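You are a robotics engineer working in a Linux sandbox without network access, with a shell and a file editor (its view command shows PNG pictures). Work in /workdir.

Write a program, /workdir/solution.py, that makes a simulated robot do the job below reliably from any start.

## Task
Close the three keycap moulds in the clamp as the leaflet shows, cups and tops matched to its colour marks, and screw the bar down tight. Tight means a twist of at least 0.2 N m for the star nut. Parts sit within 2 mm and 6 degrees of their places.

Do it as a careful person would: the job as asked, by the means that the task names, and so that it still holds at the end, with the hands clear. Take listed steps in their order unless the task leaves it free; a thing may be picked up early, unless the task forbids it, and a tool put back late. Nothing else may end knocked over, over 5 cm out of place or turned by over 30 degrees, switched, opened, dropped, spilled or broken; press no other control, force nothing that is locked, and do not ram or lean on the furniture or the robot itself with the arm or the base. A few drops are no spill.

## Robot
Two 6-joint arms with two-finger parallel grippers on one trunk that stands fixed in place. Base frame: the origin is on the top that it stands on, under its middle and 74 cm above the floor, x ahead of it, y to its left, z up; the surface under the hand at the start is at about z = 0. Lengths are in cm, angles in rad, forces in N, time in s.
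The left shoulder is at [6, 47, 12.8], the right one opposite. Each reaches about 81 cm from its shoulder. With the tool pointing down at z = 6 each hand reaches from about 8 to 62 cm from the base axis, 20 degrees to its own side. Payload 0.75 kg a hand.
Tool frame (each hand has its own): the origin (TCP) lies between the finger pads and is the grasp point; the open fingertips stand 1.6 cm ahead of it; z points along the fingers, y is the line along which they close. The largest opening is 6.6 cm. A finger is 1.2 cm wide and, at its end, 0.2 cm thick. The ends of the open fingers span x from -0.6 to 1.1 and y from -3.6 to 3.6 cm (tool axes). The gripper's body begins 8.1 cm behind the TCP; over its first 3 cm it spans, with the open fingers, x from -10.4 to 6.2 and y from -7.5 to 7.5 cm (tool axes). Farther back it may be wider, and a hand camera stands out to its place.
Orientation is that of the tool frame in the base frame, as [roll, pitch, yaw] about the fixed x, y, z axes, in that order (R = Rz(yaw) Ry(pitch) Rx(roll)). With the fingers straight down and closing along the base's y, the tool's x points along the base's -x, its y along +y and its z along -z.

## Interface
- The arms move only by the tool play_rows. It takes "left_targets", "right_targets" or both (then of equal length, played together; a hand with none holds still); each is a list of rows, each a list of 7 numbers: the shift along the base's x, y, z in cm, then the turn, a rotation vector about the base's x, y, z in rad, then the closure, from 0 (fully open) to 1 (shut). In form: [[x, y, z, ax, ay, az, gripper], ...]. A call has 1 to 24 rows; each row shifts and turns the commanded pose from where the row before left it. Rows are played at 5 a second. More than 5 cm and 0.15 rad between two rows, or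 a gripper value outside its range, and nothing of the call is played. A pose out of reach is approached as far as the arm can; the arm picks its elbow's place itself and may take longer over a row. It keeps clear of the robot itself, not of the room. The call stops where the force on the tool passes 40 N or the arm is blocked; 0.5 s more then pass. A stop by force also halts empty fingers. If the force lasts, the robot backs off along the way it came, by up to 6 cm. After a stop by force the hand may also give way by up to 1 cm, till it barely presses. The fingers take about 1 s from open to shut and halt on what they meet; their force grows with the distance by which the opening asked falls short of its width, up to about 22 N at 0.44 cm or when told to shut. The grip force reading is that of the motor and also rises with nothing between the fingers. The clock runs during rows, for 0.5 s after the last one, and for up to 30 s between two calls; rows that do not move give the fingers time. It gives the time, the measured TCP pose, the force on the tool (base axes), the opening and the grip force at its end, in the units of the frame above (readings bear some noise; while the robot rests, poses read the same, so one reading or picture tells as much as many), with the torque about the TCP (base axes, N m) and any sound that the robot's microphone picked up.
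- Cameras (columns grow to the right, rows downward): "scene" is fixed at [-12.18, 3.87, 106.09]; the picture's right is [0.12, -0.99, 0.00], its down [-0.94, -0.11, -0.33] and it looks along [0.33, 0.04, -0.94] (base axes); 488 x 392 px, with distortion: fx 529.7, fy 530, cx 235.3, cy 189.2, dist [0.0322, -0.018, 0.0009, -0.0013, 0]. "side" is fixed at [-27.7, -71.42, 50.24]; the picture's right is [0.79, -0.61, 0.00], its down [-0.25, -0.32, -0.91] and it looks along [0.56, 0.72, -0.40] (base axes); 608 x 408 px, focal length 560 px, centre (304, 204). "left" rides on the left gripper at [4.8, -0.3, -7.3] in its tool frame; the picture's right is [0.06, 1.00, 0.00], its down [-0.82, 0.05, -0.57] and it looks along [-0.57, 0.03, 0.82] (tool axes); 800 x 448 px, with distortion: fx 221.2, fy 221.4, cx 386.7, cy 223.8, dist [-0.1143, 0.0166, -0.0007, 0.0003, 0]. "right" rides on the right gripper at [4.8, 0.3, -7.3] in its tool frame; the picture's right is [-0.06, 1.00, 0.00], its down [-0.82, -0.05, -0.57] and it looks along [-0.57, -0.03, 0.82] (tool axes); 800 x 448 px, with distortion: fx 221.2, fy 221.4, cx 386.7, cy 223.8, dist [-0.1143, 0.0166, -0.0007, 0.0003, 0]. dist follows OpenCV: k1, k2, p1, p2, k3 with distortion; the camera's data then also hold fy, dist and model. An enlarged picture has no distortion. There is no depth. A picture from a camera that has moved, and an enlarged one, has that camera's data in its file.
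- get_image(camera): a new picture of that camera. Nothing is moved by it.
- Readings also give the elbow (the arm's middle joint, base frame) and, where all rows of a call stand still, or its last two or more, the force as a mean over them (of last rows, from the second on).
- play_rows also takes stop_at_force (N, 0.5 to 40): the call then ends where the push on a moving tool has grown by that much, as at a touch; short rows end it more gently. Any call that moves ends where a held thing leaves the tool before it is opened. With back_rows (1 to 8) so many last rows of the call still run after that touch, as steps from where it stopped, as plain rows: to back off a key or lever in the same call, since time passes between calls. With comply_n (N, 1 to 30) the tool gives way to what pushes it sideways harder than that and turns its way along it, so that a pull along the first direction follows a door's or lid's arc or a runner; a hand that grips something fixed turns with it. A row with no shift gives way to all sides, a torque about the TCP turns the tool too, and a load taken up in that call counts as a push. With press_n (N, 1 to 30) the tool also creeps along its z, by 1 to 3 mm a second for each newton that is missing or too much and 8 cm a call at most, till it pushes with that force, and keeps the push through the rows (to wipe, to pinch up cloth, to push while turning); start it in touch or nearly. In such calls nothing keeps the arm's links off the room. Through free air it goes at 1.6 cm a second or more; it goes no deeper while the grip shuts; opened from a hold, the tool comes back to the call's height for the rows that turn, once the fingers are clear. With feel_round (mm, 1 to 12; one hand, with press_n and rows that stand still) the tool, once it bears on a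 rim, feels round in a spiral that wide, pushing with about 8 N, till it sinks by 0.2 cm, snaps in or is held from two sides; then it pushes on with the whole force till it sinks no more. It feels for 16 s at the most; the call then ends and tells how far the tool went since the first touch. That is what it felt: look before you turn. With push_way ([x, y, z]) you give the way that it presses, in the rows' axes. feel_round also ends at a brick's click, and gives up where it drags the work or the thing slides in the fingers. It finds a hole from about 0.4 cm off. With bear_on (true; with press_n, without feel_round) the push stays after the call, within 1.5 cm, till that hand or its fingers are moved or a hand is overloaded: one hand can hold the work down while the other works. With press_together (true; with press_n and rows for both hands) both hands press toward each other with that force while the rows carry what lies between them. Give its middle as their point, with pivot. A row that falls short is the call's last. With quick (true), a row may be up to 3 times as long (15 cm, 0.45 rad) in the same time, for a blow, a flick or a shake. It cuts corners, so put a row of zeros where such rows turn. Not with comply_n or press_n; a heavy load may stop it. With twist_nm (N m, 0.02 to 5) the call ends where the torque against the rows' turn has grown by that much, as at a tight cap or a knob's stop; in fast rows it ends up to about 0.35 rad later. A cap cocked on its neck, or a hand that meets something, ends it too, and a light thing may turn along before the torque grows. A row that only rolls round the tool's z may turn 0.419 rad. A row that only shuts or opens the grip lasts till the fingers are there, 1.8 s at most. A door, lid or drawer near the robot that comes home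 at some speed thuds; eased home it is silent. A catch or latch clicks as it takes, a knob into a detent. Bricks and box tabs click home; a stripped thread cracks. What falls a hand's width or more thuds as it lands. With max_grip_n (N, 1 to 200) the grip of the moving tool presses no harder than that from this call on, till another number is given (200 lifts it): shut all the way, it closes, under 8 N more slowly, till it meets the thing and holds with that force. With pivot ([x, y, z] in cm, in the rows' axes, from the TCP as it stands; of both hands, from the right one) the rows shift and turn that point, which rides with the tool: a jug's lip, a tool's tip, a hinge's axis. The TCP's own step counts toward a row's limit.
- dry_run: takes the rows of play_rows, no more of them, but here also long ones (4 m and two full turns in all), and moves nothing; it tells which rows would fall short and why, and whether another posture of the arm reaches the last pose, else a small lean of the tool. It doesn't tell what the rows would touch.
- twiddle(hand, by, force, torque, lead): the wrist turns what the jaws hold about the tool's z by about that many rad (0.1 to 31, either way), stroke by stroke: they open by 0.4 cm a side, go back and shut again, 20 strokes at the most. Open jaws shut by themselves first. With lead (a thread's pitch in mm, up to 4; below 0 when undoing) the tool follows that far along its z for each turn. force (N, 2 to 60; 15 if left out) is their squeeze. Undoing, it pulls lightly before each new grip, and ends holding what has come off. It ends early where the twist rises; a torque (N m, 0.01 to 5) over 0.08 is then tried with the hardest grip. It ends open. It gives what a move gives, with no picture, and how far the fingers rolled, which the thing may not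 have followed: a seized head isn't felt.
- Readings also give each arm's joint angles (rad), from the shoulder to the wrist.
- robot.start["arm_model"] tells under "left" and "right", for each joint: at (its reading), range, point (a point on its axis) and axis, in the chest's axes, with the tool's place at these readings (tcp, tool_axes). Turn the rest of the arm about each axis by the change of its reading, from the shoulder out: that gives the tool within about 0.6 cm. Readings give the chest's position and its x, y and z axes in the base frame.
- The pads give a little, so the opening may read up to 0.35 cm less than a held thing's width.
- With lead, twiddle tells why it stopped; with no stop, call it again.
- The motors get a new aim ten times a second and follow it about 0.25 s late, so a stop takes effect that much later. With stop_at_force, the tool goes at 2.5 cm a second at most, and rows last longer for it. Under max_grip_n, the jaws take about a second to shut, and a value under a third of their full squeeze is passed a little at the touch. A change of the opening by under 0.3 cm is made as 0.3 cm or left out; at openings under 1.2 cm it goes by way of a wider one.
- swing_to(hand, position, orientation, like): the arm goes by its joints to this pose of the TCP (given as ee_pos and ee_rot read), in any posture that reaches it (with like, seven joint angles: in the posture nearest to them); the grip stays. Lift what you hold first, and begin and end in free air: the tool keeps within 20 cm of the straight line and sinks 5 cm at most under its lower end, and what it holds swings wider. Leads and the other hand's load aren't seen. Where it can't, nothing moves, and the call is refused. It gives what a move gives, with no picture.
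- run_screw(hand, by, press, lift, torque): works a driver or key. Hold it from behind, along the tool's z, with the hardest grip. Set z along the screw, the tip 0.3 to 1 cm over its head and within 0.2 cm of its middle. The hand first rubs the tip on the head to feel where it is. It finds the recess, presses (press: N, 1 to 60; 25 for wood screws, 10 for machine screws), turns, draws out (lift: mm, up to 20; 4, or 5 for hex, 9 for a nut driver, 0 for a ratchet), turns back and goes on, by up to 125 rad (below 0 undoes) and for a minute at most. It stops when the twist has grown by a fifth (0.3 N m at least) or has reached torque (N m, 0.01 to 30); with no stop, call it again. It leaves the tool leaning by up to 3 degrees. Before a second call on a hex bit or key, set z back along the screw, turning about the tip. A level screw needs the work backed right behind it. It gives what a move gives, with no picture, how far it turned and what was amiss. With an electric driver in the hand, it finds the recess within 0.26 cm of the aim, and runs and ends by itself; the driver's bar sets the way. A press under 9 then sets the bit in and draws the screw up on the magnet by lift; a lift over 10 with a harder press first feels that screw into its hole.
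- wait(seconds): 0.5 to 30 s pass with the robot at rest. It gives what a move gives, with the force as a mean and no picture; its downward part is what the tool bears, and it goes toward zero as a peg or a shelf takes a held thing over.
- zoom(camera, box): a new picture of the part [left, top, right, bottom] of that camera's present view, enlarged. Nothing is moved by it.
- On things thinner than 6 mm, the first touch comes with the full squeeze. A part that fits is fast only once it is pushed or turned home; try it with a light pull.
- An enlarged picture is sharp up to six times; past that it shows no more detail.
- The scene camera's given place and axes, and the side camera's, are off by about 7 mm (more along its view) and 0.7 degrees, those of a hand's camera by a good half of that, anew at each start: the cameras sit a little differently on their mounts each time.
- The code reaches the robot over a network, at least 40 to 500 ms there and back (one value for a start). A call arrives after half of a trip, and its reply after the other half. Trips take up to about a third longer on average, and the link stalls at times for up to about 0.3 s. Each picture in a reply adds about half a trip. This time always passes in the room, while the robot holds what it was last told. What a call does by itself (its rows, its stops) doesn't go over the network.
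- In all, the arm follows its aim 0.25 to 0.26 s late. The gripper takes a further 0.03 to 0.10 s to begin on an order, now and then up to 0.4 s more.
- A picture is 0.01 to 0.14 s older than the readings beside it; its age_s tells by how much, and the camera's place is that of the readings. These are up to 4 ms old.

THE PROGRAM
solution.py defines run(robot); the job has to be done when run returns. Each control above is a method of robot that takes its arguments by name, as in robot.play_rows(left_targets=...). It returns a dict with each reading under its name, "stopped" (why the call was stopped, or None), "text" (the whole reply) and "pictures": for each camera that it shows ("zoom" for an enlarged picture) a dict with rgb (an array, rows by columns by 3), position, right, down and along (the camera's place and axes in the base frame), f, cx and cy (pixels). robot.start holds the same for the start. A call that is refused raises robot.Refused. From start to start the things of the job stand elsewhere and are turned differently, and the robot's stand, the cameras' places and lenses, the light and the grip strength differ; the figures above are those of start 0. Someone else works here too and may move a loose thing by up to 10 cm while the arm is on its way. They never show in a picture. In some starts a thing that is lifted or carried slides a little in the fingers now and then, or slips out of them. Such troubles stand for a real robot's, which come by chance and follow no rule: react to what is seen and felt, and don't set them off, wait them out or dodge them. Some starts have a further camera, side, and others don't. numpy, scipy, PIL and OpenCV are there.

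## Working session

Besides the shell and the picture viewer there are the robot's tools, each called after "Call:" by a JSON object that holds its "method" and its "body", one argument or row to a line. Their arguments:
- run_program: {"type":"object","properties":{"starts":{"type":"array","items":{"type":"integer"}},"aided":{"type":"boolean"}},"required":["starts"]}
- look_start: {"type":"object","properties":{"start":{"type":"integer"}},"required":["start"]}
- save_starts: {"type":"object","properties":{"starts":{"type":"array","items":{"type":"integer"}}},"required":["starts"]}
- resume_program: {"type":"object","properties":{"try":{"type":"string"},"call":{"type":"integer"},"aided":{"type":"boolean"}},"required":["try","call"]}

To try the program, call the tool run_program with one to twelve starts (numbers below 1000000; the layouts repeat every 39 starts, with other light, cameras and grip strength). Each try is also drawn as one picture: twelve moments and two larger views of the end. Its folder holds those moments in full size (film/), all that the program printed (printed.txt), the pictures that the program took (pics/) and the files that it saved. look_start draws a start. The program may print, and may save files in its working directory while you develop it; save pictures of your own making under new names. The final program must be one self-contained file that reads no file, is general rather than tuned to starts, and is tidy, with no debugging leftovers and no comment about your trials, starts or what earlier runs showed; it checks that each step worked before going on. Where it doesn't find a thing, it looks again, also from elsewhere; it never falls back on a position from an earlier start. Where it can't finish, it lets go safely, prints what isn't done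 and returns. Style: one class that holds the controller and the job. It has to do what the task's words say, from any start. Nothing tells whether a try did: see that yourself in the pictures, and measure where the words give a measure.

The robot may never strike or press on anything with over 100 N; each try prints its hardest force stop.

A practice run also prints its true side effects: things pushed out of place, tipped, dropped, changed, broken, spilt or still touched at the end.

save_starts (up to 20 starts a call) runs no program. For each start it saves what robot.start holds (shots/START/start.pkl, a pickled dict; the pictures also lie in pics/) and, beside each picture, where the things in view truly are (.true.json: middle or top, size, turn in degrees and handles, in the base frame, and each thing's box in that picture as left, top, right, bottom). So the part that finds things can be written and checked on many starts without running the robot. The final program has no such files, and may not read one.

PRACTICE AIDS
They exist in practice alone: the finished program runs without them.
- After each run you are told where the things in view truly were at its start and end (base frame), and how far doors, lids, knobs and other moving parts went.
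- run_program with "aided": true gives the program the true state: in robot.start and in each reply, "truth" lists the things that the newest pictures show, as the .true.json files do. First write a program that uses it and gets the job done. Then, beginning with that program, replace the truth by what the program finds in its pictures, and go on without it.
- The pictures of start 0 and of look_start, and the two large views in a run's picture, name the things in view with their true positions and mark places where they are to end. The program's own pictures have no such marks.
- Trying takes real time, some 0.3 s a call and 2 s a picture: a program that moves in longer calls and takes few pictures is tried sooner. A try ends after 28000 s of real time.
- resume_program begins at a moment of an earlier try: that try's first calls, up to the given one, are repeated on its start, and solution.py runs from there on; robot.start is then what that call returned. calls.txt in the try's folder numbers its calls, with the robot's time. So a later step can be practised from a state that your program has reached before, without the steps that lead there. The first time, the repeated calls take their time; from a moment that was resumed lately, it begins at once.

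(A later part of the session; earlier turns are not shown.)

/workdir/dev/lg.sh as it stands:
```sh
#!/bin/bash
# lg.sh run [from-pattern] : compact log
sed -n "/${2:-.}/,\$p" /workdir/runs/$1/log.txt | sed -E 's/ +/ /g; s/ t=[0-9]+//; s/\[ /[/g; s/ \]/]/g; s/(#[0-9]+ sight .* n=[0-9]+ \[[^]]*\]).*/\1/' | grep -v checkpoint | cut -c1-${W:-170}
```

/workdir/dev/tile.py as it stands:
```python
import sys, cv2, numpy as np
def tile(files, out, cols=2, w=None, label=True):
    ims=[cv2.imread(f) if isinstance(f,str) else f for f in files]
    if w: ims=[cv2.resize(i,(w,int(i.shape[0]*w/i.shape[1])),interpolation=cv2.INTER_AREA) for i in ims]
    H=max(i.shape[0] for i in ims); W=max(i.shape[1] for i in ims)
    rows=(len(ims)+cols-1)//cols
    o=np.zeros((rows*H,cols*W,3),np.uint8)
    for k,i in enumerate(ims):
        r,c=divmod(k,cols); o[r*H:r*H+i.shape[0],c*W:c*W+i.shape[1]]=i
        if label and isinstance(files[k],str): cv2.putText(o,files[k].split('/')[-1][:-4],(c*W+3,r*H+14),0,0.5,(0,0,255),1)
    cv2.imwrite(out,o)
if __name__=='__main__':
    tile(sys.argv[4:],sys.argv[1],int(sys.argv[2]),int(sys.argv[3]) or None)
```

```bash
cd /workdir; python3 dev/tile.py /tmp/t.jpg 2 700 runs/057_start75/ov/002* runs/057_start75/ov/004*.jpg runs/057_start60/ov/130*.jpg runs/057_start60/ov/131*.jpg; ls runs/057_start60 runs/057_start60/film; dev/lg.sh 057_start72 | grep -E "sight clamp|anchor|MISHAP" | head -16; grep -E "PLAN|at grip|gap" runs/057_start60/log.txt | tail -30 | cut -c1-150
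```

```text
runs/057_start60:
calls.txt
ck_core263.pkl
ck_core302.pkl
ck_core351.pkl
ck_cup129.pkl
ck_cup179.pkl
ck_cup80.pkl
ck_heldcore193.pkl
ck_heldcore244.pkl
ck_heldcore280.pkl
ck_heldcore320.pkl
ck_heldcup100.pkl
ck_heldcup150.pkl
ck_heldcup63.pkl
ck_heldtop368.pkl
ck_heldtop411.pkl
ck_heldtop505.pkl
ck_top392.pkl
ck_top454.pkl
ck_top535.pkl
film
film.png
log.txt
ov
pics
printed.txt
solution.py

runs/057_start60/film:
00_0s.png
01_50s.png
02_93s.png
03_131s.png
04_187s.png
05_261s.png
06_402s.png
07_556s.png
08_723s.png
09_853s.png
10_996s.png
11_1114s.png
[24] #2 sight clamp [19.98 -19.07 -0.5 -0.04 -0.02 155.89] q=0.61 n=56 [1.29 1.36 4.93 1.4 1.66 0.86]
[24] MISHAP the clamp is not where it was
[44] #4 sight clamp [20.09 -18.98 -0.01 -0.02 0.07 156.03] q=0.57 n=59 [1.3 1.36 4.94 1.42 1.67 0.87]
[44] MISHAP the clamp is not where it was
[64] #6 sight clamp [19.96 -19.07 -0.03 0. 0.14 155.2] q=0.60 n=45 [1.45 1.52 4.94 1.43 1.67 1.01]
[64] MISHAP the clamp is not where it was
[84] #8 sight clamp [19.98 -19.1 0. -0.04 0.08 154.97] q=0.56 n=57 [1.4 1.48 4.94 1.43 1.66 0.98]
[84] MISHAP the clamp is not where it was
[104] #10 sight clamp [20.3 -18.69 -0.03 0.06 0.01 158.39] q=0.62 n=64 [1.13 1.15 4.93 1.34 1.66 0.67]
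[104] #11 sight clamp [21.73 -18.54 -0.01 0.06 -0.03 164.1] q=0.46 n=44 [1.27 1.59 4.95 1.69 1.7 0.94]
[104] anchor left [0.075 0.989 0.] [0. 0. 0.025 0.001 -0. 0.092]
[112] #12 sight clamp [19.93 -20.5 0.16 2.05 0.91 162.98] q=0.80 n=1269 [0.1 0.11 0.29 0.19 0.27 0.08]
[112] #13 sight clamp [20.37 -20.36 0. 0. 0.01 163.68] q=0.80 n=1269 [0.1 0.12 0.29 0.19 0.27 0.08]
[112] anchor right [0.055 -1.671 -0.] [0. 0. -0.199 -0.02 -0.018 0.012]
[172] #22 sight clamp [20.43 -20.04 -0.14 -0.52 -0.11 163.46] q=0.89 n=195 [0.15 0.16 0.59 0.39 0.64 0.2]
[176] #25 sight clamp [20.37 -20.02 -0. 0.25 -0.14 163.48] q=0.89 n=242 [0.08 0.11 0.3 0.29 0.25 0.13]
[535 t=723] PLAN bar 5.85308095199437 ('right', 0.35, True)
[552 t=751] at grip [ 0.8 -0.5  0.2  0.4 -0.3 -0.2] [-4.9  -7.4  -0.1   0.05 -0.04 -0.05]
[553 t=753] gap 0.0 25.1
[568 t=765] PLAN bar 5.108563876633306 ('right', 0.5, True)
[581 t=790] at grip [-0.2 -0.1  0.3  0.5 -0.4 -0.2] [ 5.1   6.2  -1.1  -0.04  0.08  0.06]
[582 t=791] gap 0.0 25.1
[597 t=803] PLAN bar 5.843378617481809 ('right', 0.35, True)
[610 t=829] at grip [-0.6 -0.2  0.5  0.2 -0.4 -0.2] [ 0.5   0.4  -3.5   0.04 -0.04 -0.06]
[611 t=830] gap 0.0 25.3
[626 t=842] PLAN bar 5.855785867912636 ('right', 0.35, True)
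[640 t=868] at grip [-0.6  0.3  0.6  0.4 -0.4 -0.3] [ 2.8   4.7  -1.9  -0.08  0.04  0.05]
[641 t=870] gap 0.0 25.0
[656 t=882] PLAN bar 5.853268071182693 ('right', 0.35, True)
[668 t=905] at grip [ 0.2 -0.6  0.1  0.5 -0.9 -0.3] [-3.   -4.5  -0.4  -0.05  0.06  0.04]
[669 t=907] gap 0.0 25.3
[684 t=919] PLAN bar 5.938619306264408 ('right', 0.5, True)
[697 t=944] at grip [-0.8 -0.5  0.7 -0.3 -0.1  0.1] [ 5.2   6.1  -1.   -0.1   0.09 -0.05]
[698 t=946] gap 0.0 25.4
[713 t=958] PLAN bar 5.744228041338991 ('right', 0.35, True)
[727 t=984] at grip [ 0.4  0.5 -0.   0.2 -0.2 -0.3] [-1.2  -1.3   1.7  -0.11  0.08 -0.01]
[728 t=986] gap 0.0 25.2
[743 t=998] PLAN bar 5.838456559467309 ('right', 0.35, True)
[758 t=1026] at grip [-0.3 -1.2  0.2 -0.1  0.1 -0.2] [ 5.7   8.2  -1.3  -0.08  0.07  0.02]
[759 t=1028] gap 0.0 24.9
[774 t=1040] PLAN bar 5.956340239496512 ('right', 0.5, True)
[785 t=1063] at grip [-0.3  0.2 -0.   0.7 -0.5  0.1] [-4.1  -6.2   0.7   0.07 -0.01 -0.05]
[786 t=1065] gap 0.0 25.1
[801 t=1077] PLAN bar 5.111731692085242 ('right', 0.5, True)
[812 t=1100] at grip [ 0.2 -0.2 -0.8  0.5 -0.6 -0.2] [-4.1  -4.4   1.1  -0.09  0.06 -0.02]
[813 t=1102] gap 0.0 24.7
```

View /tmp/t.jpg

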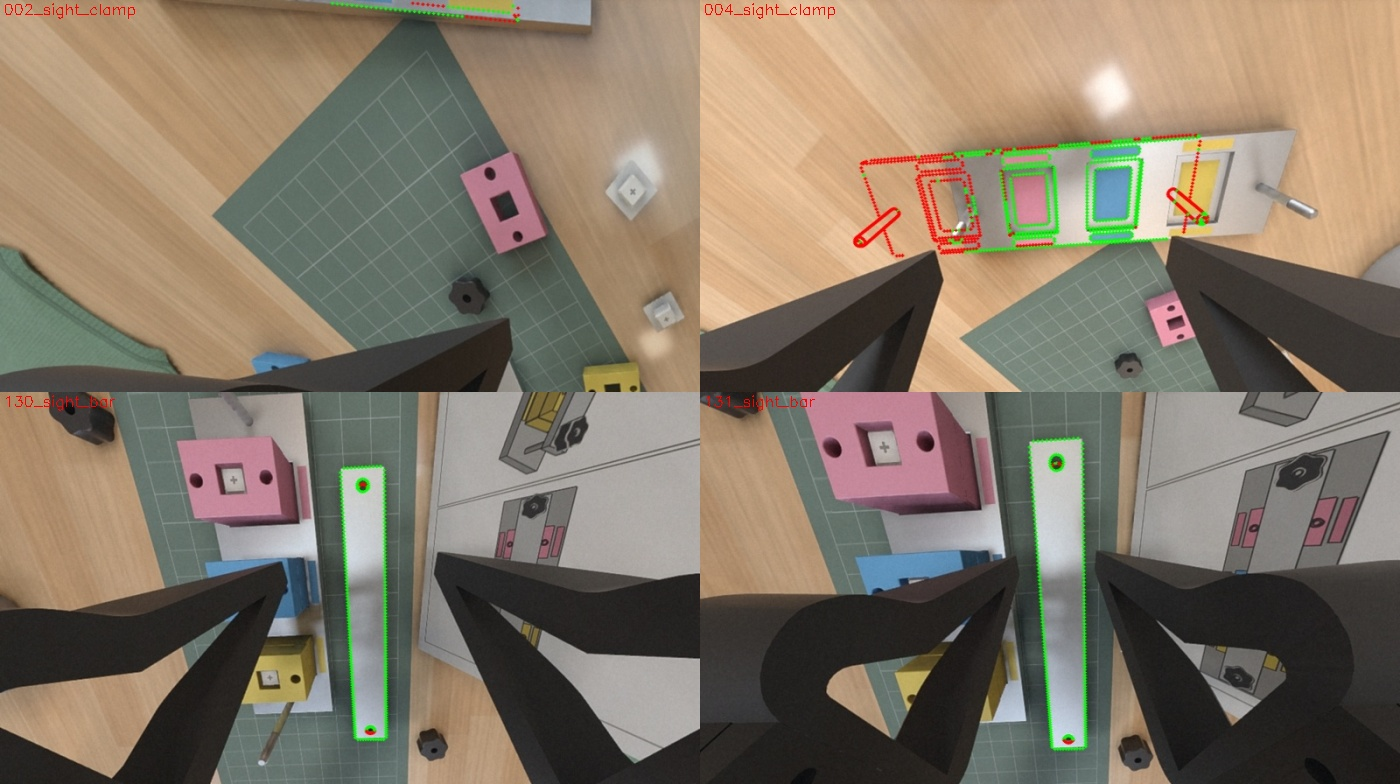

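```bash
cd /workdir; for r in runs/057_*; do echo "== $r $(tail -1 $r/log.txt)"; grep -E "hovering|SEATED|MISHAP|PLAN" $r/log.txt | awk '/hovering/{n++} /PLAN/{p++} /MISHAP/{printf "[%s] ", $0} /SEATED/{printf "%s:p%d,h%d ", $4,p,n; n=0;p=0} END{print ""}' | cut -c1-420; done; grep -h ENDS runs/057_*/log.txt | sed -E 's/ +/ /g' | cut -c1-80 | head -60
```

```text
== runs/057_start55 [1259 t=1870] END
[[40 t=72] MISHAP the cup is not where it was] cup:p2,h4 cup:p1,h1 cup:p1,h1 core:p1,h1 core:p1,h1 [[341 t=493] MISHAP the core is not where it was] core:p3,h1 top:p1,h1 top:p1,h1 top:p2,h1 bar:p1,h1 nut:p1,h1 nut:p1,h1 
== runs/057_start56 [1118 t=1470] END
cup:p1,h1 cup:p1,h2 [[122 t=164] MISHAP the cup is not where it was] cup:p2,h2 core:p1,h1 core:p1,h1 core:p2,h1 top:p1,h1 top:p1,h1 top:p1,h1 bar:p1,h1 nut:p1,h1 nut:p1,h1 
== runs/057_start57 [1278 t=1589] END
cup:p1,h2 cup:p1,h2 cup:p1,h1 core:p1,h1 core:p1,h1 core:p2,h1 top:p1,h1 top:p1,h1 top:p2,h1 bar:p1,h1 nut:p1,h1 nut:p1,h1 
== runs/057_start58 [1165 t=1430] END
cup:p1,h1 cup:p1,h1 cup:p1,h2 core:p1,h1 core:p1,h1 core:p1,h1 top:p1,h1 top:p1,h1 top:p2,h1 bar:p1,h1 nut:p1,h1 nut:p2,h1 
== runs/057_start59 [1280 t=1806] END
[[35 t=57] MISHAP the cup is not where it was] cup:p2,h1 cup:p2,h1 cup:p2,h1 core:p1,h1 core:p1,h1 core:p1,h1 top:p1,h1 top:p1,h1 top:p1,h1 bar:p1,h1 nut:p1,h1 nut:p1,h1 
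== runs/057_start60 [819 t=1114] END
[[33 t=59] MISHAP the cup is not where it was] cup:p2,h1 cup:p1,h1 cup:p1,h1 core:p2,h2 core:p1,h1 core:p1,h1 top:p1,h1 top:p1,h2 top:p2,h1 [[554 t=754] MISHAP the bar is not in the right hand] [[583 t=793] MISHAP the bar is not in the right hand] [[612 t=832] MISHAP the bar is not in the right hand] [[642 t=871] MISHAP the bar is not in the right hand] [[670 t=908] MISHAP the bar is not in the right hand] [[699 t=94
== runs/057_start61 [1613 t=2175] END
cup:p1,h2 cup:p1,h2 cup:p4,h11 core:p1,h1 core:p2,h1 core:p2,h1 top:p1,h1 top:p1,h1 top:p2,h1 bar:p1,h1 nut:p1,h1 nut:p2,h3 
== runs/057_start62 [1353 t=1813] END
cup:p1,h1 cup:p1,h1 cup:p1,h1 core:p1,h1 core:p1,h1 [[290 t=381] MISHAP the fingers have not got round the core] core:p3,h1 top:p2,h1 top:p2,h1 top:p2,h1 bar:p1,h2 nut:p1,h1 nut:p1,h2 
== runs/057_start63 [1302 t=1668] END
cup:p1,h1 cup:p1,h1 cup:p2,h1 core:p1,h1 core:p1,h1 [[292 t=364] MISHAP the core is not where it was] core:p2,h1 top:p1,h1 top:p2,h1 top:p2,h1 bar:p1,h2 nut:p1,h1 nut:p1,h2 
== runs/057_start64 [1175 t=1598] END
cup:p1,h1 cup:p1,h1 cup:p1,h1 core:p1,h1 core:p1,h1 core:p1,h1 top:p1,h1 top:p1,h1 top:p2,h1 bar:p1,h2 nut:p1,h1 nut:p1,h1 
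== runs/057_start72 [1238 t=1762] END
[[24 t=35] MISHAP the clamp is not where it was] [[44 t=62] MISHAP the clamp is not where it was] [[64 t=90] MISHAP the clamp is not where it was] [[84 t=118] MISHAP the clamp is not where it was] cup:p2,h1 cup:p2,h1 cup:p2,h1 core:p1,h1 core:p1,h1 core:p2,h1 top:p1,h1 top:p1,h1 top:p2,h1 bar:p1,h1 nut:p1,h2 nut:p1,h1 
== runs/057_start75 [177 t=203] END
[[31 t=48] MISHAP the clamp is not where it was] [[47 t=64] MISHAP the clamp is not where it was] [[64 t=82] MISHAP the clamp is not where it was] [[79 t=97] MISHAP the clamp is not where it was] [[94 t=113] MISHAP the clamp is not where it was] [[109 t=128] MISHAP the clamp is not where it was] [[125 t=145] MISHAP the clamp is not where it was] [[142 t=162] MISHAP the clamp is not where it was] [[158 t=179] MISHAP t
[637 t=888] ENDS [-0.7 0.4 14.9 -0.7 0.9 15.3]
[645 t=895] ENDS [-0.3 -0.5 6.5 -0.3 0.5 4.7]
[650 t=904] ENDS [-0.5 -0.2 3.3 -0.6 -0.2 -3. ]
[654 t=923] ENDS [-0.2 -0.3 0.6 -0.3 -0.2 -2.6]
[659 t=931] ENDS [ 0.4 -0.6 0.6 0.4 -0.1 2.8]
[539 t=652] ENDS [ 0.5 0.4 19.1 -0. 0.4 4.3]
[549 t=663] ENDS [-0.2 0.6 -0.1 -0.2 0.1 -0.8]
[554 t=670] ENDS [-0.2 -0.3 2.5 -0.2 -0.3 0.2]
[582 t=658] ENDS [ 0.6 0.4 13.8 0.6 0.4 14.7]
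[590 t=663] ENDS [0.2 0.4 4.3 0.2 0.1 2.2]
[596 t=671] ENDS [ 0.8 0.7 3. 0.6 -0.9 -5.8]
[602 t=690] ENDS [ 0.8 0.3 2.9 0.7 0. -5.3]
[610 t=700] ENDS [ 0.2 0.5 0.3 0.1 -0.2 -5.2]
[615 t=705] ENDS [-0.5 -0.7 0.2 -0.5 -0. 1.8]
[498 t=576] ENDS [ 0.6 0.5 13.9 0.5 0.7 16.7]
[507 t=583] ENDS [-0.5 -0.1 3.9 -0.6 -0.5 -2.4]
[513 t=590] ENDS [ 0.2 -0.8 1.4 0.1 -0.4 -3. ]
[518 t=595] ENDS [ 0.7 0.7 0.4 0.7 -0.2 2.4]
[553 t=732] ENDS [-0.6 -0.4 15. -0.6 -1.3 15.1]
[562 t=740] ENDS [ 0.1 -1. 0.3 0. 0.3 -0.7]
[567 t=747] ENDS [1. 0.2 1.5 1. 0.5 1.8]
[915 t=1172] ENDS [ 0.5 0.9 11.3 0.5 0.8 14.2]
[924 t=1180] ENDS [-0.7 0.7 5.2 -0.8 -0.2 -2.1]
[930 t=1188] ENDS [-0.2 0.6 2.7 -0.3 -0.1 -2. ]
[934 t=1206] ENDS [ 0.3 1. 0.7 0.3 -0.3 -1.2]
[939 t=1213] ENDS [ 0.8 -0.8 0.6 0.8 -1. 2. ]
[620 t=821] ENDS [-0.7 -1. 23.3 -0.7 -1.4 24.7]
[652 t=846] ENDS [ 0.7 -0.1 13.6 0.7 -0.6 14.6]
[659 t=851] ENDS [ 0.1 -0.2 4.3 0.1 0.1 5.2]
[666 t=872] ENDS [ 1.5 -1.2 -0.5 1.5 0. -0.7]
[671 t=878] ENDS [ 0.8 -0.4 0.6 0.8 0.3 1.8]
[622 t=781] ENDS [ 1.9 -1. 25.1 1.9 -0.9 24.3]
[651 t=809] ENDS [-0.6 -0.5 18.7 -1.2 -0.2 3.2]
[659 t=818] ENDS [-0. -1.2 -1.4 -0.1 -1.2 0.3]
[664 t=824] ENDS [ 1.3 -0.9 -0.2 1.3 -0.9 -0. ]
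[476 t=602] ENDS [-0.2 -0.1 24.8 -0.7 -0.8 10.1]
[511 t=636] ENDS [-0.1 -1.1 14.3 -0.1 -0.6 14.2]
[518 t=642] ENDS [ 0.6 -1.7 3.9 0.6 -0.4 3.8]
[523 t=650] ENDS [-0.5 -2.4 3.9 -0.7 -0.9 -4.8]
[529 t=670] ENDS [-0.9 -3.2 -0.2 -0.9 -0.5 -3.2]
[534 t=676] ENDS [-0.7 -0.7 -0.2 -0.7 -1. 2.2]
[690 t=942] ENDS [-0.3 0.2 11.6 -0.3 0.4 15.1]
[696 t=947] ENDS [ 0.6 0.1 3. 0.6 -0. 6.9]
[701 t=956] ENDS [-0.2 1. -1.6 -0.2 1.2 -0.5]
[706 t=963] ENDS [ 0.5 0.1 -0.6 0.5 -0.1 -1.4]
```

```bash
cd /workdir; for r in runs/057_*; do echo "== $r"; grep -E "STROKE" $r/log.txt | awk '{printf "%s(g%.2f w%.2f z%.2f %s%s) ", ($4>0?"+":"-"),$5,$7,$8,substr($9,1,1),substr($10,1,1)} END{print ""}'; done
```

```text
== runs/057_start55
+(g5.01 w0.00 z5.49 FF) -(g5.10 w0.00 z5.57 FF) -(g5.11 w0.00 z5.47 FF) +(g5.08 w0.00 z5.33 FF) -(g3.95 w0.62 z5.43 TF) +(g5.02 w0.00 z5.32 FF) +(g1.93 w0.50 z5.37 TF) -(g0.01 w0.54 z5.50 TT) +(g0.00 w0.46 z5.43 TT) 
== runs/057_start56
-(g5.11 w0.00 z5.60 FF) +(g5.09 w0.00 z5.50 FF) -(g5.08 w0.00 z5.53 FF) -(g3.86 w0.00 z5.63 FF) -(g0.02 w0.37 z5.48 TT) +(g5.22 w0.00 z5.50 FF) +(g1.40 w0.57 z5.47 TF) -(g0.04 w0.48 z5.49 TT) +(g-0.00 w0.63 z5.49 TT) 
== runs/057_start57
-(g5.10 w0.00 z5.66 FF) -(g5.04 w0.00 z5.62 FF) +(g5.25 w0.00 z5.46 FF) -(g4.95 w0.00 z5.56 FF) -(g4.07 w0.40 z5.51 TF) +(g5.24 w0.00 z5.31 FF) +(g5.05 w0.00 z5.28 FF) +(g1.35 w0.43 z5.48 TF) -(g0.01 w0.34 z5.52 TT) +(g-0.00 w0.58 z5.43 TT) 
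== runs/057_start58
+(g4.98 w0.00 z5.56 FF) -(g5.06 w0.00 z5.54 FF) +(g5.06 w0.00 z5.51 FF) -(g4.99 w0.00 z5.52 FF) -(g3.84 w0.24 z5.58 TF) +(g5.02 w0.00 z5.35 FF) +(g1.98 w0.48 z5.43 TF) -(g0.00 w0.52 z5.49 TT) +(g0.00 w0.47 z5.46 TT) 
== runs/057_start59
+(g5.10 w0.00 z5.60 FF) -(g5.11 w0.00 z5.82 FF) -(g5.06 w0.00 z5.74 FF) -(g4.98 w0.00 z5.67 FF) -(g5.10 w0.00 z5.59 FF) +(g5.03 w0.00 z5.51 FF) -(g5.03 w0.00 z5.51 FF) -(g3.87 w0.54 z5.30 TF) +(g5.01 w0.00 z5.38 FF) +(g1.79 w0.50 z5.46 TF) +(g-0.01 w0.59 z5.43 TT) -(g-0.01 w0.41 z5.30 TT) 
== runs/057_start60

== runs/057_start61
-(g5.11 w0.00 z5.74 FF) -(g5.06 w0.00 z5.67 FF) -(g4.95 w0.00 z5.61 FF) +(g5.08 w0.00 z5.40 FF) -(g4.00 w0.44 z5.41 TF) +(g5.07 w0.00 z5.39 FF) +(g1.69 w0.38 z5.47 TF) +(g0.00 w0.46 z5.50 TT) -(g-0.01 w0.45 z5.46 TT) 
== runs/057_start62
-(g4.95 w0.00 z5.56 FF) +(g5.08 w0.00 z5.58 FF) +(g5.03 w0.00 z5.47 FF) -(g5.08 w0.00 z5.48 FF) -(g5.00 w0.00 z5.41 FF) +(g4.95 w0.00 z5.40 FF) -(g5.06 w0.00 z5.34 FF) +(g3.74 w0.47 z5.41 TF) -(g3.28 w0.26 z5.37 TF) +(g0.01 w0.48 z5.42 TT) -(g0.00 w0.50 z5.47 TT) 
== runs/057_start63
-(g4.98 w0.00 z5.63 FF) +(g4.94 w0.00 z5.61 FF) -(g5.08 w0.00 z5.54 FF) +(g5.13 w0.00 z5.56 FF) +(g5.06 w0.00 z5.33 FF) -(g5.02 w0.00 z5.48 FF) -(g1.90 w0.28 z5.48 TF) +(g0.07 w0.53 z5.41 TT) -(g0.01 w0.45 z5.42 TT) 
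== runs/057_start64
+(g5.12 w0.00 z5.61 FF) -(g5.07 w0.00 z5.65 FF) -(g5.06 w0.00 z5.59 FF) +(g5.06 w0.00 z5.53 FF) -(g4.94 w0.00 z5.50 FF) +(g4.94 w0.00 z5.45 FF) -(g3.78 w0.58 z5.57 TF) +(g1.87 w0.21 z5.44 TF) -(g0.00 w0.58 z5.31 TT) +(g-0.00 w0.61 z5.50 TT) 
== runs/057_start72
+(g4.94 w0.00 z5.53 FF) -(g5.10 w0.00 z5.51 FF) +(g5.08 w0.00 z5.51 FF) +(g3.72 w0.67 z5.24 TF) -(g3.75 w0.52 z5.38 TF) -(g0.00 w0.49 z5.54 TT) +(g0.00 w0.50 z5.56 TT) 
== runs/057_start75
```

```bash
cd /workdir; dev/lg.sh 057_start61 | awk '/SEATED cup/{n++} n==2' | grep -vE "sight clamp|bearer" | cut -c1-165 | head -90
```

```text
[141] SEATED cup
[141] PLAN cup 3.0147727583096033 ('left', 0.5, True)
[145] #42 sight cup [22.08 40.66 0.05 0.49 0.33 5.66] q=0.78 n=556 [0.2 0.21 0.36 0.63 0.55 0.21]
[148] #43 sight cup [22.13 40.55 -0.02 -0.14 0.06 5.43] q=0.79 n=556 [0.12 0.13 0.16 0.41 0.35 0.12]
[155] at grip [-1.4 0.6 -0.8 -0. 0.4 0.] [4.7 0.1 -2.1 0.03 -0.1 0.01]
[156] gap 3.26 24.6
[158] #44 hold cup [21.92 40.53 2.99 -0.08 0.09 5.13] q=0.82 n=490 [0.12 0.12 0.15 0.36 0.36 0.16] [1.5 -0.7 0.6 0. 0.1 0.]
[162] #45 hold cup [21.88 30.09 2.16 0.9 0.59 -0.25] q=0.80 n=491 [0.12 0.13 0.16 0.37 0.36 0.16] [-0. 0. -0. -0. -0. 0.]
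[164] lower [1. -0.6 -10.6 -0.9 -0.6 0.4] [0.5 -0.7 1.7 0.08 0.05 0.04]
[165] lower [0.2 -0.1 -8.3 -0.4 -0.4 0.5] [0.4 -1.1 2. 0.1 0.08 0.04]
[166] lower [-0.3 0.8 -4.2 -0.2 -0.2 0.1] [0.5 -0.7 1.2 0.03 0. 0.03]
[167] lower [-0.7 0.8 -1. -0.2 -0.1 0.2] [0.5 -1.2 2.5 0.08 0.03 0.]
[168] lower [-0.7 0.1 0.9 0.2 -0.1 -0.3] [1.3 -0.6 11.3 0.25 0.32 -0.01]
[171] PLAN cup 0.11411161076556416 ('left', 0, False)
[175] #46 sight cup [22.45 29.73 0.04 -0.41 -0.45 1.2] q=0.81 n=558 [0.16 0.19 0.31 0.58 0.35 0.25]
[178] #47 sight cup [22.33 29.7 -0. -0.02 0.09 0.94] q=0.79 n=582 [0.08 0.11 0.13 0.35 0.2 0.15]
[184] at grip [-0.5 0.4 0.5 -0.1 -0.2 0.4] [0.2 -1.2 1.5 -0.04 0. -0.01]
[185] gap 3.28 27.0
[187] #48 hold cup [22.23 29.93 3.1 -0.13 0.65 0.74] q=0.78 n=574 [0.1 0.09 0.11 0.28 0.21 0.19] [0.9 0.9 -0.3 0.3 0.7 0.2]
[190] #49 hold cup [24.01 4.77 3.78 0.38 0.81 -86.29] q=0.78 n=572 [0.12 0.14 0.15 0.26 0.34 0.23] [0.1 0. -0.1 -0.1 0.2 -0.]
[194] #52 hold cup [24.47 3.96 2.51 -0.6 -1.39 -85.47] q=0.81 n=573 [0.13 0.15 0.16 0.28 0.38 0.26] [-0.1 0. 0.1 -0.1 -0.2 -0.]
[199] hovering 0 [-0.5 0.1 -10.4 0.1 0.1 0.2] [1.1 -0.2 -4.1 0.05 -0.04 -0.09] 1.8
[200] lower [-0.9 1.6 -7.1 0.4 0.3 0.1] [0.4 -0.7 1.6 0.06 0. -0.04]
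[201] lower [-0.6 1.2 -6.7 0.3 0.3 0.1] [1.8 -3.7 6.1 0.05 0.14 -0.11]
[202] lower [-0.5 1.2 -6.7 0.5 0.3 0.1] [2.1 -2.8 8.5 0.04 0.21 -0.13]
[203] lower [-0.5 1.2 -6.7 0.5 0.3 -0.] [0.3 2.9 5.7 -0.24 0.01 -0.02]
[206] #55 hold cup [24.13 4.66 3.1 0.38 0.25 -85.62] q=0.80 n=573 [0.1 0.1 0.12 0.18 0.3 0.18] [0.3 0. -0.2 -0.1 0.4 0.]
[208] #56 hold cup [24.07 4.43 4.09 -0.83 -0.37 -85.89] q=0.81 n=571 [0.12 0.12 0.14 0.23 0.35 0.24] [-0.5 -0.1 0.2 0.1 -0.8 0.]
[211] #59 hold cup [24.24 4.09 2.43 -0.5 -0.33 -85.98] q=0.81 n=571 [0.12 0.13 0.15 0.25 0.37 0.25] [0. 0. 0.1 -0.1 0.2 -0.1]
[221] hovering 1 [0.5 0.3 -9.9 -0. -0.1 0.] [-1.8 3.1 -0.3 0.06 -0.02 0.05] 2.4
[222] lower [-0.7 1.3 -7.7 0.3 0.2 -0.] [2.2 -1. 2. 0.05 0.08 -0.06]
[223] lower [-0.5 1.2 -6.8 0.3 0.2 -0.1] [1.5 -2. 2.8 0.06 0.04 -0.06]
[224] lower [-0.2 1.4 -6.3 0.3 0.1 -0.] [0.7 1.1 3.2 -0.06 -0.05 0.06]
[225] lower [-0.2 1.2 -6.2 0.3 0.1 0.2] [1.3 -0.4 6.5 0.04 0.05 0.07]
[226] lower [-0.2 1.3 -6.2 0.4 0.1 0.2] [-0.5 2.8 7.7 -0.16 0.04 -0.02]
[229] #62 hold cup [24.12 4.57 2.98 0.08 0.42 -86.14] q=0.79 n=572 [0.09 0.11 0.12 0.2 0.27 0.18] [0.1 0. -0. -0. 0.1 0.]
[231] #63 hold cup [24.24 4.44 4.07 -0.21 -0.28 -85.88] q=0.84 n=569 [0.12 0.11 0.14 0.23 0.34 0.22] [-0.2 -0. 0. -0. -0.4 0.]
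[234] #66 hold cup [24.28 4.29 2.41 0.1 0.05 -85.99] q=0.81 n=571 [0.12 0.13 0.15 0.25 0.35 0.23] [0.1 -0. 0. 0.1 0.3 0.]
[235] hovering 2 [0.3 0.3 -10.8 -0.1 -0.1 -0.] [0.2 -1.2 2.4 0.08 0.02 -0.09] 1.2
[236] lower [0.2 0.6 -7.2 -0. 0. -0.1] [0.5 -1.7 2. 0.03 0.01 -0.06]
[237] lower [0.1 0.7 -5.2 0.1 0.1 0.] [-0.9 -1.1 7.9 0.09 0.13 0.04]
[238] lower [0.1 0.6 -5. 0.1 0.1 0.] [-0.3 0.1 12. 0.11 0.28 -0.03]
[241] #69 hold cup [24.08 4.71 2.76 0.2 0.75 -85.54] q=0.80 n=571 [0.09 0.1 0.12 0.2 0.27 0.18] [0. -0. -0. 0. 0. 0.]
[243] #70 hold cup [24.21 4.4 4.15 -0.39 -0.29 -85.8] q=0.82 n=569 [0.12 0.11 0.14 0.22 0.35 0.23] [-0.2 0. 0. -0.1 -0.4 0.]
[246] #73 hold cup [24.28 4.13 2.49 -0.08 0.32 -85.48] q=0.83 n=571 [0.12 0.13 0.15 0.25 0.36 0.24] [0.1 -0. 0. 0.1 0.3 -0.]
[248] hovering 3 [-0.2 0.5 -11.1 0.1 0.1 -0.2] [3.2 -8.8 -1.5 0.07 0.08 -0.05] 1.4
[249] lower [-0.1 0.1 -7.4 0.2 0.1 -0.2] [-0.9 -1.6 1.3 0.09 0.03 0.05]
[250] lower [-0. 0.1 -4.9 0.2 0.1 -0.1] [0. -1. 4.4 0.09 0.03 0.02]
[251] lower [-0. 0.1 -4.8 0.2 0.1 -0.1] [-0.7 -0.3 9.9 0.07 0.21 -0.03]
[254] #76 hold cup [24.1 4.72 2.92 0.07 0.36 -85.65] q=0.80 n=571 [0.09 0.1 0.12 0.2 0.27 0.18] [0. 0. -0. -0. 0. 0.]
[258] #77 hold cup [22.16 29.63 2.56 -1.05 -0.83 0.17] q=0.78 n=571 [0.1 0.09 0.11 0.28 0.2 0.19] [0.1 -0. -0.1 0. 0.1 0.1]
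[261] lower [-0.5 1.5 -8.8 -0.3 -0.2 -0.] [0.4 -1.2 0.9 0.1 0.04 -0.08]
[262] lower [-0.5 1.3 -7.3 0.2 0. -0.1] [-0.2 -2.9 2.2 0.07 0.06 0.08]
[263] lower [0.1 0.2 -5.3 -0. -0.2 -0.2] [-0.2 -1.1 1.6 0.06 0.07 0.01]
[264] lower [-0.2 -0.7 -0.8 0. -0. -0.3] [0.8 0.2 4.2 -0.03 0.17 -0.03]
[265] lower [-0.4 -0.5 -0.5 0. 0.1 -0.3] [-1.9 3.1 17.4 -0.14 0.38 -0.05]
[268] PLAN cup 0.11350112042167868 ('left', 0, False)
[271] #78 sight cup [22.31 30.46 0.03 -0.05 -0.16 5.13] q=0.80 n=557 [0.16 0.2 0.31 0.6 0.34 0.25]
[275] #79 sight cup [22.22 30.42 0.01 -0.24 0.13 4.82] q=0.78 n=574 [0.09 0.12 0.13 0.36 0.2 0.15]
[285] at grip [-1.5 0.1 -1.9 0.4 0.2 -0.1] [-0.5 0.5 -2.2 0.02 0.06 0.05]
[286] gap 3.28 27.0
[288] #80 hold cup [22.14 30.54 2.82 0.17 0.18 5.08] q=0.77 n=558 [0.08 0.1 0.12 0.29 0.18 0.18] [0.6 -0.4 0. 0.1 0.2 -0.]
[291] #81 hold cup [24.06 4.73 4.14 -0.04 0.88 -85.82] q=0.81 n=557 [0.11 0.11 0.15 0.22 0.34 0.22] [-0. 0. 0.1 -0. -0. 0.]
[295] #84 hold cup [24.42 4.33 2.69 0. -0.61 -85.38] q=0.84 n=558 [0.12 0.11 0.15 0.22 0.35 0.23] [-0. 0. -0. -0.1 -0. -0.]
[305] hovering 0 [1.1 0.9 -11.3 0.1 -0.2 -0.4] [-1.3 3.9 0.5 0.02 -0.05 0.01] 1.8
[306] lower [1.6 -0.1 -9.3 0.1 -0.2 0.] [-0.1 -2. 1.2 0. 0. 0.05]
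[307] lower [1.3 -0.1 -7.9 -0. -0.2 0.1] [0. -0.6 2.4 0.07 0.02 0.09]
[308] lower [0.8 -0.3 -6.3 -0. -0.3 0.2] [0. -1.2 1.9 0.08 0.03 0.]
[309] lower [0.4 0.5 -4.8 0.1 -0.2 0.1] [-0.1 -1.6 6. 0.1 0.04 0.03]
[310] lower [0.4 0.4 -4.7 0.1 -0.2 0.1] [-2.2 2.5 10.4 0.18 -0.01 0.03]
[313] #87 hold cup [24.15 4.58 2.86 -0.05 0.51 -85.56] q=0.84 n=558 [0.09 0.08 0.11 0.17 0.26 0.17] [0. -0. -0. 0.1 0. -0.]
[315] #88 hold cup [24.22 4.52 4.07 -0.21 -0.1 -85.62] q=0.82 n=554 [0.13 0.11 0.16 0.23 0.36 0.23] [-0. 0. -0.2 -0. -0.2 -0.]
[318] #91 hold cup [24.35 4.36 2.58 0.28 0.46 -85.74] q=0.82 n=558 [0.12 0.12 0.15 0.24 0.35 0.23] [0. 0. 0.2 -0.1 0.3 -0.]
[324] hovering 1 [0. 0.4 -9.9 0.1 -0.1 -0.1] [0. 0.4 -4.8 -0.05 -0.08 0.06] 1.4
[325] lower [-1.1 1.4 -7.1 0.2 0.1 0.1] [-0.5 0. 2.3 0.05 0.07 -0.07]
[326] lower [-1.2 1.6 -6.6 0.2 0.1 -0.1] [0.5 -0.6 2. 0.04 0.01 0.06]
[327] lower [-1.4 1.3 -6.1 0.2 0.1 -0.1] [1. -1.9 4.8 0.08 0.11 0.02]
[328] lower [-1.4 1.2 -6. 0.2 0.1 -0.1] [2.4 -4.3 7.8 0.03 0.2 0.]
[331] #94 hold cup [24.24 4.59 3.07 -0. 0.24 -85.69] q=0.79 n=559 [0.09 0.1 0.12 0.2 0.27 0.19] [0.1 -0. -0.1 0.1 0. 0.]
[333] #95 hold cup [24.23 4.55 4.02 -0.02 0.16 -85.65] q=0.83 n=558 [0.12 0.11 0.15 0.22 0.34 0.22] [-0.1 0. 0.1 -0. -0.1 -0.]
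[336] #98 hold cup [24.15 4.28 2.54 0.1 0.32 -85.82] q=0.82 n=558 [0.12 0.11 0.15 0.23 0.35 0.23] [0. 0. -0.1 -0. -0. -0.]
[339] hovering 2 [-0.1 -0.2 -10.1 0.1 -0.1 0.1] [-1.5 3. 2.1 0.08 0. 0.02] 2.0
[340] lower [0. 0.4 -6.1 0. -0.1 0.1] [0.4 -0.4 1.8 0.06 0.05 -0.06]
[341] lower [-0.1 0.5 -5.6 0. -0.1 0.1] [0.6 1.3 8.3 0.15 0.03 0.]
[342] lower [0. 0.6 -5.6 0. -0.1 0.1] [-0.8 2.2 11.4 0.22 -0.01 -0.01]
[345] #101 hold cup [24.08 4.68 2.86 -0.28 0.14 -85.7] q=0.82 n=557 [0.09 0.09 0.12 0.19 0.27 0.17] [-0. -0. 0. 0.1 -0.1 0.]
[347] #102 hold cup [24.29 4.4 4.08 -0.02 0.28 -85.66] q=0.83 n=556 [0.12 0.11 0.15 0.22 0.36 0.22] [0. 0. -0.1 -0. -0.1 -0.]
[350] #105 hold cup [24.31 4.31 2.57 0.22 0.74 -85.7] q=0.80 n=558 [0.12 0.12 0.16 0.25 0.36 0.23] [0.1 0. 0. -0.1 0.2 -0.]
[354] hovering 3 [-0.6 0.3 -9.9 0.2 0.1 0.1] [5.3 -7.4 -1.4 0.09 0. -0.11] 2.2
[355] lower [0.1 0.5 -6.9 0.2 0.1 0.1] [1.1 0. 1.2 0.06 0.1 -0.08]
```

```bash
cd /workdir; dev/lg.sh 057_start61 | awk '/SEATED cup/{n++} n<3' | grep -E "hovering|lower|on clamp|SEATED|PLAN" | awk '/lower/{last=$0;next} {if(last)print "    " last; last=""; print}' | cut -c1-150 ; python3 dev/tile.py /tmp/t.jpg 2 780 runs/057_start61/ov/073*.jpg runs/057_start61/ov/075*.jpg runs/057_start61/ov/076*.jpg runs/057_start61/ov/072*.jpg
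```

```text
[28] PLAN cup 0.3151039505138308 ('left', 0, False)
[65] hovering 0 [-0.3 0.2 -10.5 0. 0. 0.] [0.6 0.3 -2.8 0.05 0.05 -0.08] 1.5
    [68] lower [-0.9 1. -5.7 0.4 0.2 0.] [0.9 -1.3 10. 0.03 0.23 -0.12]
[78] hovering 1 [-0.1 -0.2 -10.5 -0.2 0.1 -0.] [0.5 -1.2 1.8 0.07 0.09 -0.04] 1.4
    [81] lower [0.4 -0.5 -0.1 -0.1 0.1 0.1] [-1. -0.4 10.4 0.07 0.18 -0.14]
[86] #23 on clamp cup [23.77 10.54 0.82 -0.08 0.02 -85.8] q=0.81 n=533 [0.14 0.2 0.23 0.38 0.44 0.19] REL [-0.01 -0.01 0.02 -0.06 -0.03 0.]
[86] SEATED cup
[86] PLAN cup 0.9902285636484328 ('left', 0, False)
[113] hovering 0 [-0.4 0.6 -10.5 0.1 0.1 0.] [0.7 1.6 1.5 0.09 0.01 -0.06] 1.8
    [115] lower [0.6 0.9 -5.5 0.1 -0.2 -0.1] [-2. 2.1 11.7 0.07 -0.04 0.14]
[132] hovering 1 [0. 0.4 -9. 0. 0.1 -0.1] [-1.7 2. 0. -0.02 -0.08 -0.06] 2.1
    [136] lower [0.1 -0. -0.3 0.1 0.1 0.] [-2.3 3.6 12.5 0.09 0.27 0.05]
[141] #41 on clamp cup [23.28 16.53 0.82 -0.11 0.06 94.1] q=0.79 n=537 [0.15 0.21 0.23 0.4 0.46 0.2] REL [-0.02 0.05 0.02 -0.03 0.11 0.04]
[141] SEATED cup
[141] PLAN cup 3.0147727583096033 ('left', 0.5, True)
    [168] lower [-0.7 0.1 0.9 0.2 -0.1 -0.3] [1.3 -0.6 11.3 0.25 0.32 -0.01]
[171] PLAN cup 0.11411161076556416 ('left', 0, False)
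[199] hovering 0 [-0.5 0.1 -10.4 0.1 0.1 0.2] [1.1 -0.2 -4.1 0.05 -0.04 -0.09] 1.8
    [203] lower [-0.5 1.2 -6.7 0.5 0.3 -0.] [0.3 2.9 5.7 -0.24 0.01 -0.02]
[221] hovering 1 [0.5 0.3 -9.9 -0. -0.1 0.] [-1.8 3.1 -0.3 0.06 -0.02 0.05] 2.4
    [226] lower [-0.2 1.3 -6.2 0.4 0.1 0.2] [-0.5 2.8 7.7 -0.16 0.04 -0.02]
[235] hovering 2 [0.3 0.3 -10.8 -0.1 -0.1 -0.] [0.2 -1.2 2.4 0.08 0.02 -0.09] 1.2
    [238] lower [0.1 0.6 -5. 0.1 0.1 0.] [-0.3 0.1 12. 0.11 0.28 -0.03]
[248] hovering 3 [-0.2 0.5 -11.1 0.1 0.1 -0.2] [3.2 -8.8 -1.5 0.07 0.08 -0.05] 1.4
    [265] lower [-0.4 -0.5 -0.5 0. 0.1 -0.3] [-1.9 3.1 17.4 -0.14 0.38 -0.05]
[268] PLAN cup 0.11350112042167868 ('left', 0, False)
[305] hovering 0 [1.1 0.9 -11.3 0.1 -0.2 -0.4] [-1.3 3.9 0.5 0.02 -0.05 0.01] 1.8
    [310] lower [0.4 0.4 -4.7 0.1 -0.2 0.1] [-2.2 2.5 10.4 0.18 -0.01 0.03]
[324] hovering 1 [0. 0.4 -9.9 0.1 -0.1 -0.1] [0. 0.4 -4.8 -0.05 -0.08 0.06] 1.4
    [328] lower [-1.4 1.2 -6. 0.2 0.1 -0.1] [2.4 -4.3 7.8 0.03 0.2 0.]
[339] hovering 2 [-0.1 -0.2 -10.1 0.1 -0.1 0.1] [-1.5 3. 2.1 0.08 0. 0.02] 2.0
    [342] lower [0. 0.6 -5.6 0. -0.1 0.1] [-0.8 2.2 11.4 0.22 -0.01 -0.01]
[354] hovering 3 [-0.6 0.3 -9.9 0.2 0.1 0.1] [5.3 -7.4 -1.4 0.09 0. -0.11] 2.2
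    [370] lower [-0.4 -0.3 -0.5 0.1 -0.2 0.1] [-1.6 0.7 13.7 -0.06 0.43 -0.09]
[373] PLAN cup 0.11214960526811507 ('left', 0, False)
[404] hovering 0 [-0.2 0.3 -10.2 0. 0.1 0.] [1.3 -1.5 0.9 0.12 0.03 -0.09] 3.2
    [408] lower [0. 0.6 -5.2 0. -0.1 -0.1] [-0.5 1.6 11.7 0.1 0.16 -0.04]
[419] hovering 1 [-0.4 0.1 -11. 0. -0.2 -0.1] [3.1 -7.3 -1.2 0.03 -0.04 0.06] 2.0
    [422] lower [-0.4 -0.3 -4.9 -0.2 0.1 -0.2] [1.3 1.9 14. 0.08 0.31 -0.05]
[439] hovering 2 [-0.1 0.2 -8.9 -0.1 -0. 0.] [-1.5 0.5 1.3 0.06 -0.03 -0.07] 2.6
    [442] lower [0.4 -0. -0.5 0. -0. 0.] [0.7 -2.5 10.4 0.4 0.26 -0.03]
[447] #134 on clamp cup [24.23 4.54 0.81 -0.1 0.1 -85.57] q=0.80 n=532 [0.15 0.21 0.23 0.4 0.45 0.2] REL [0. 0.02 0.01 -0.13 0. -0.04]
```

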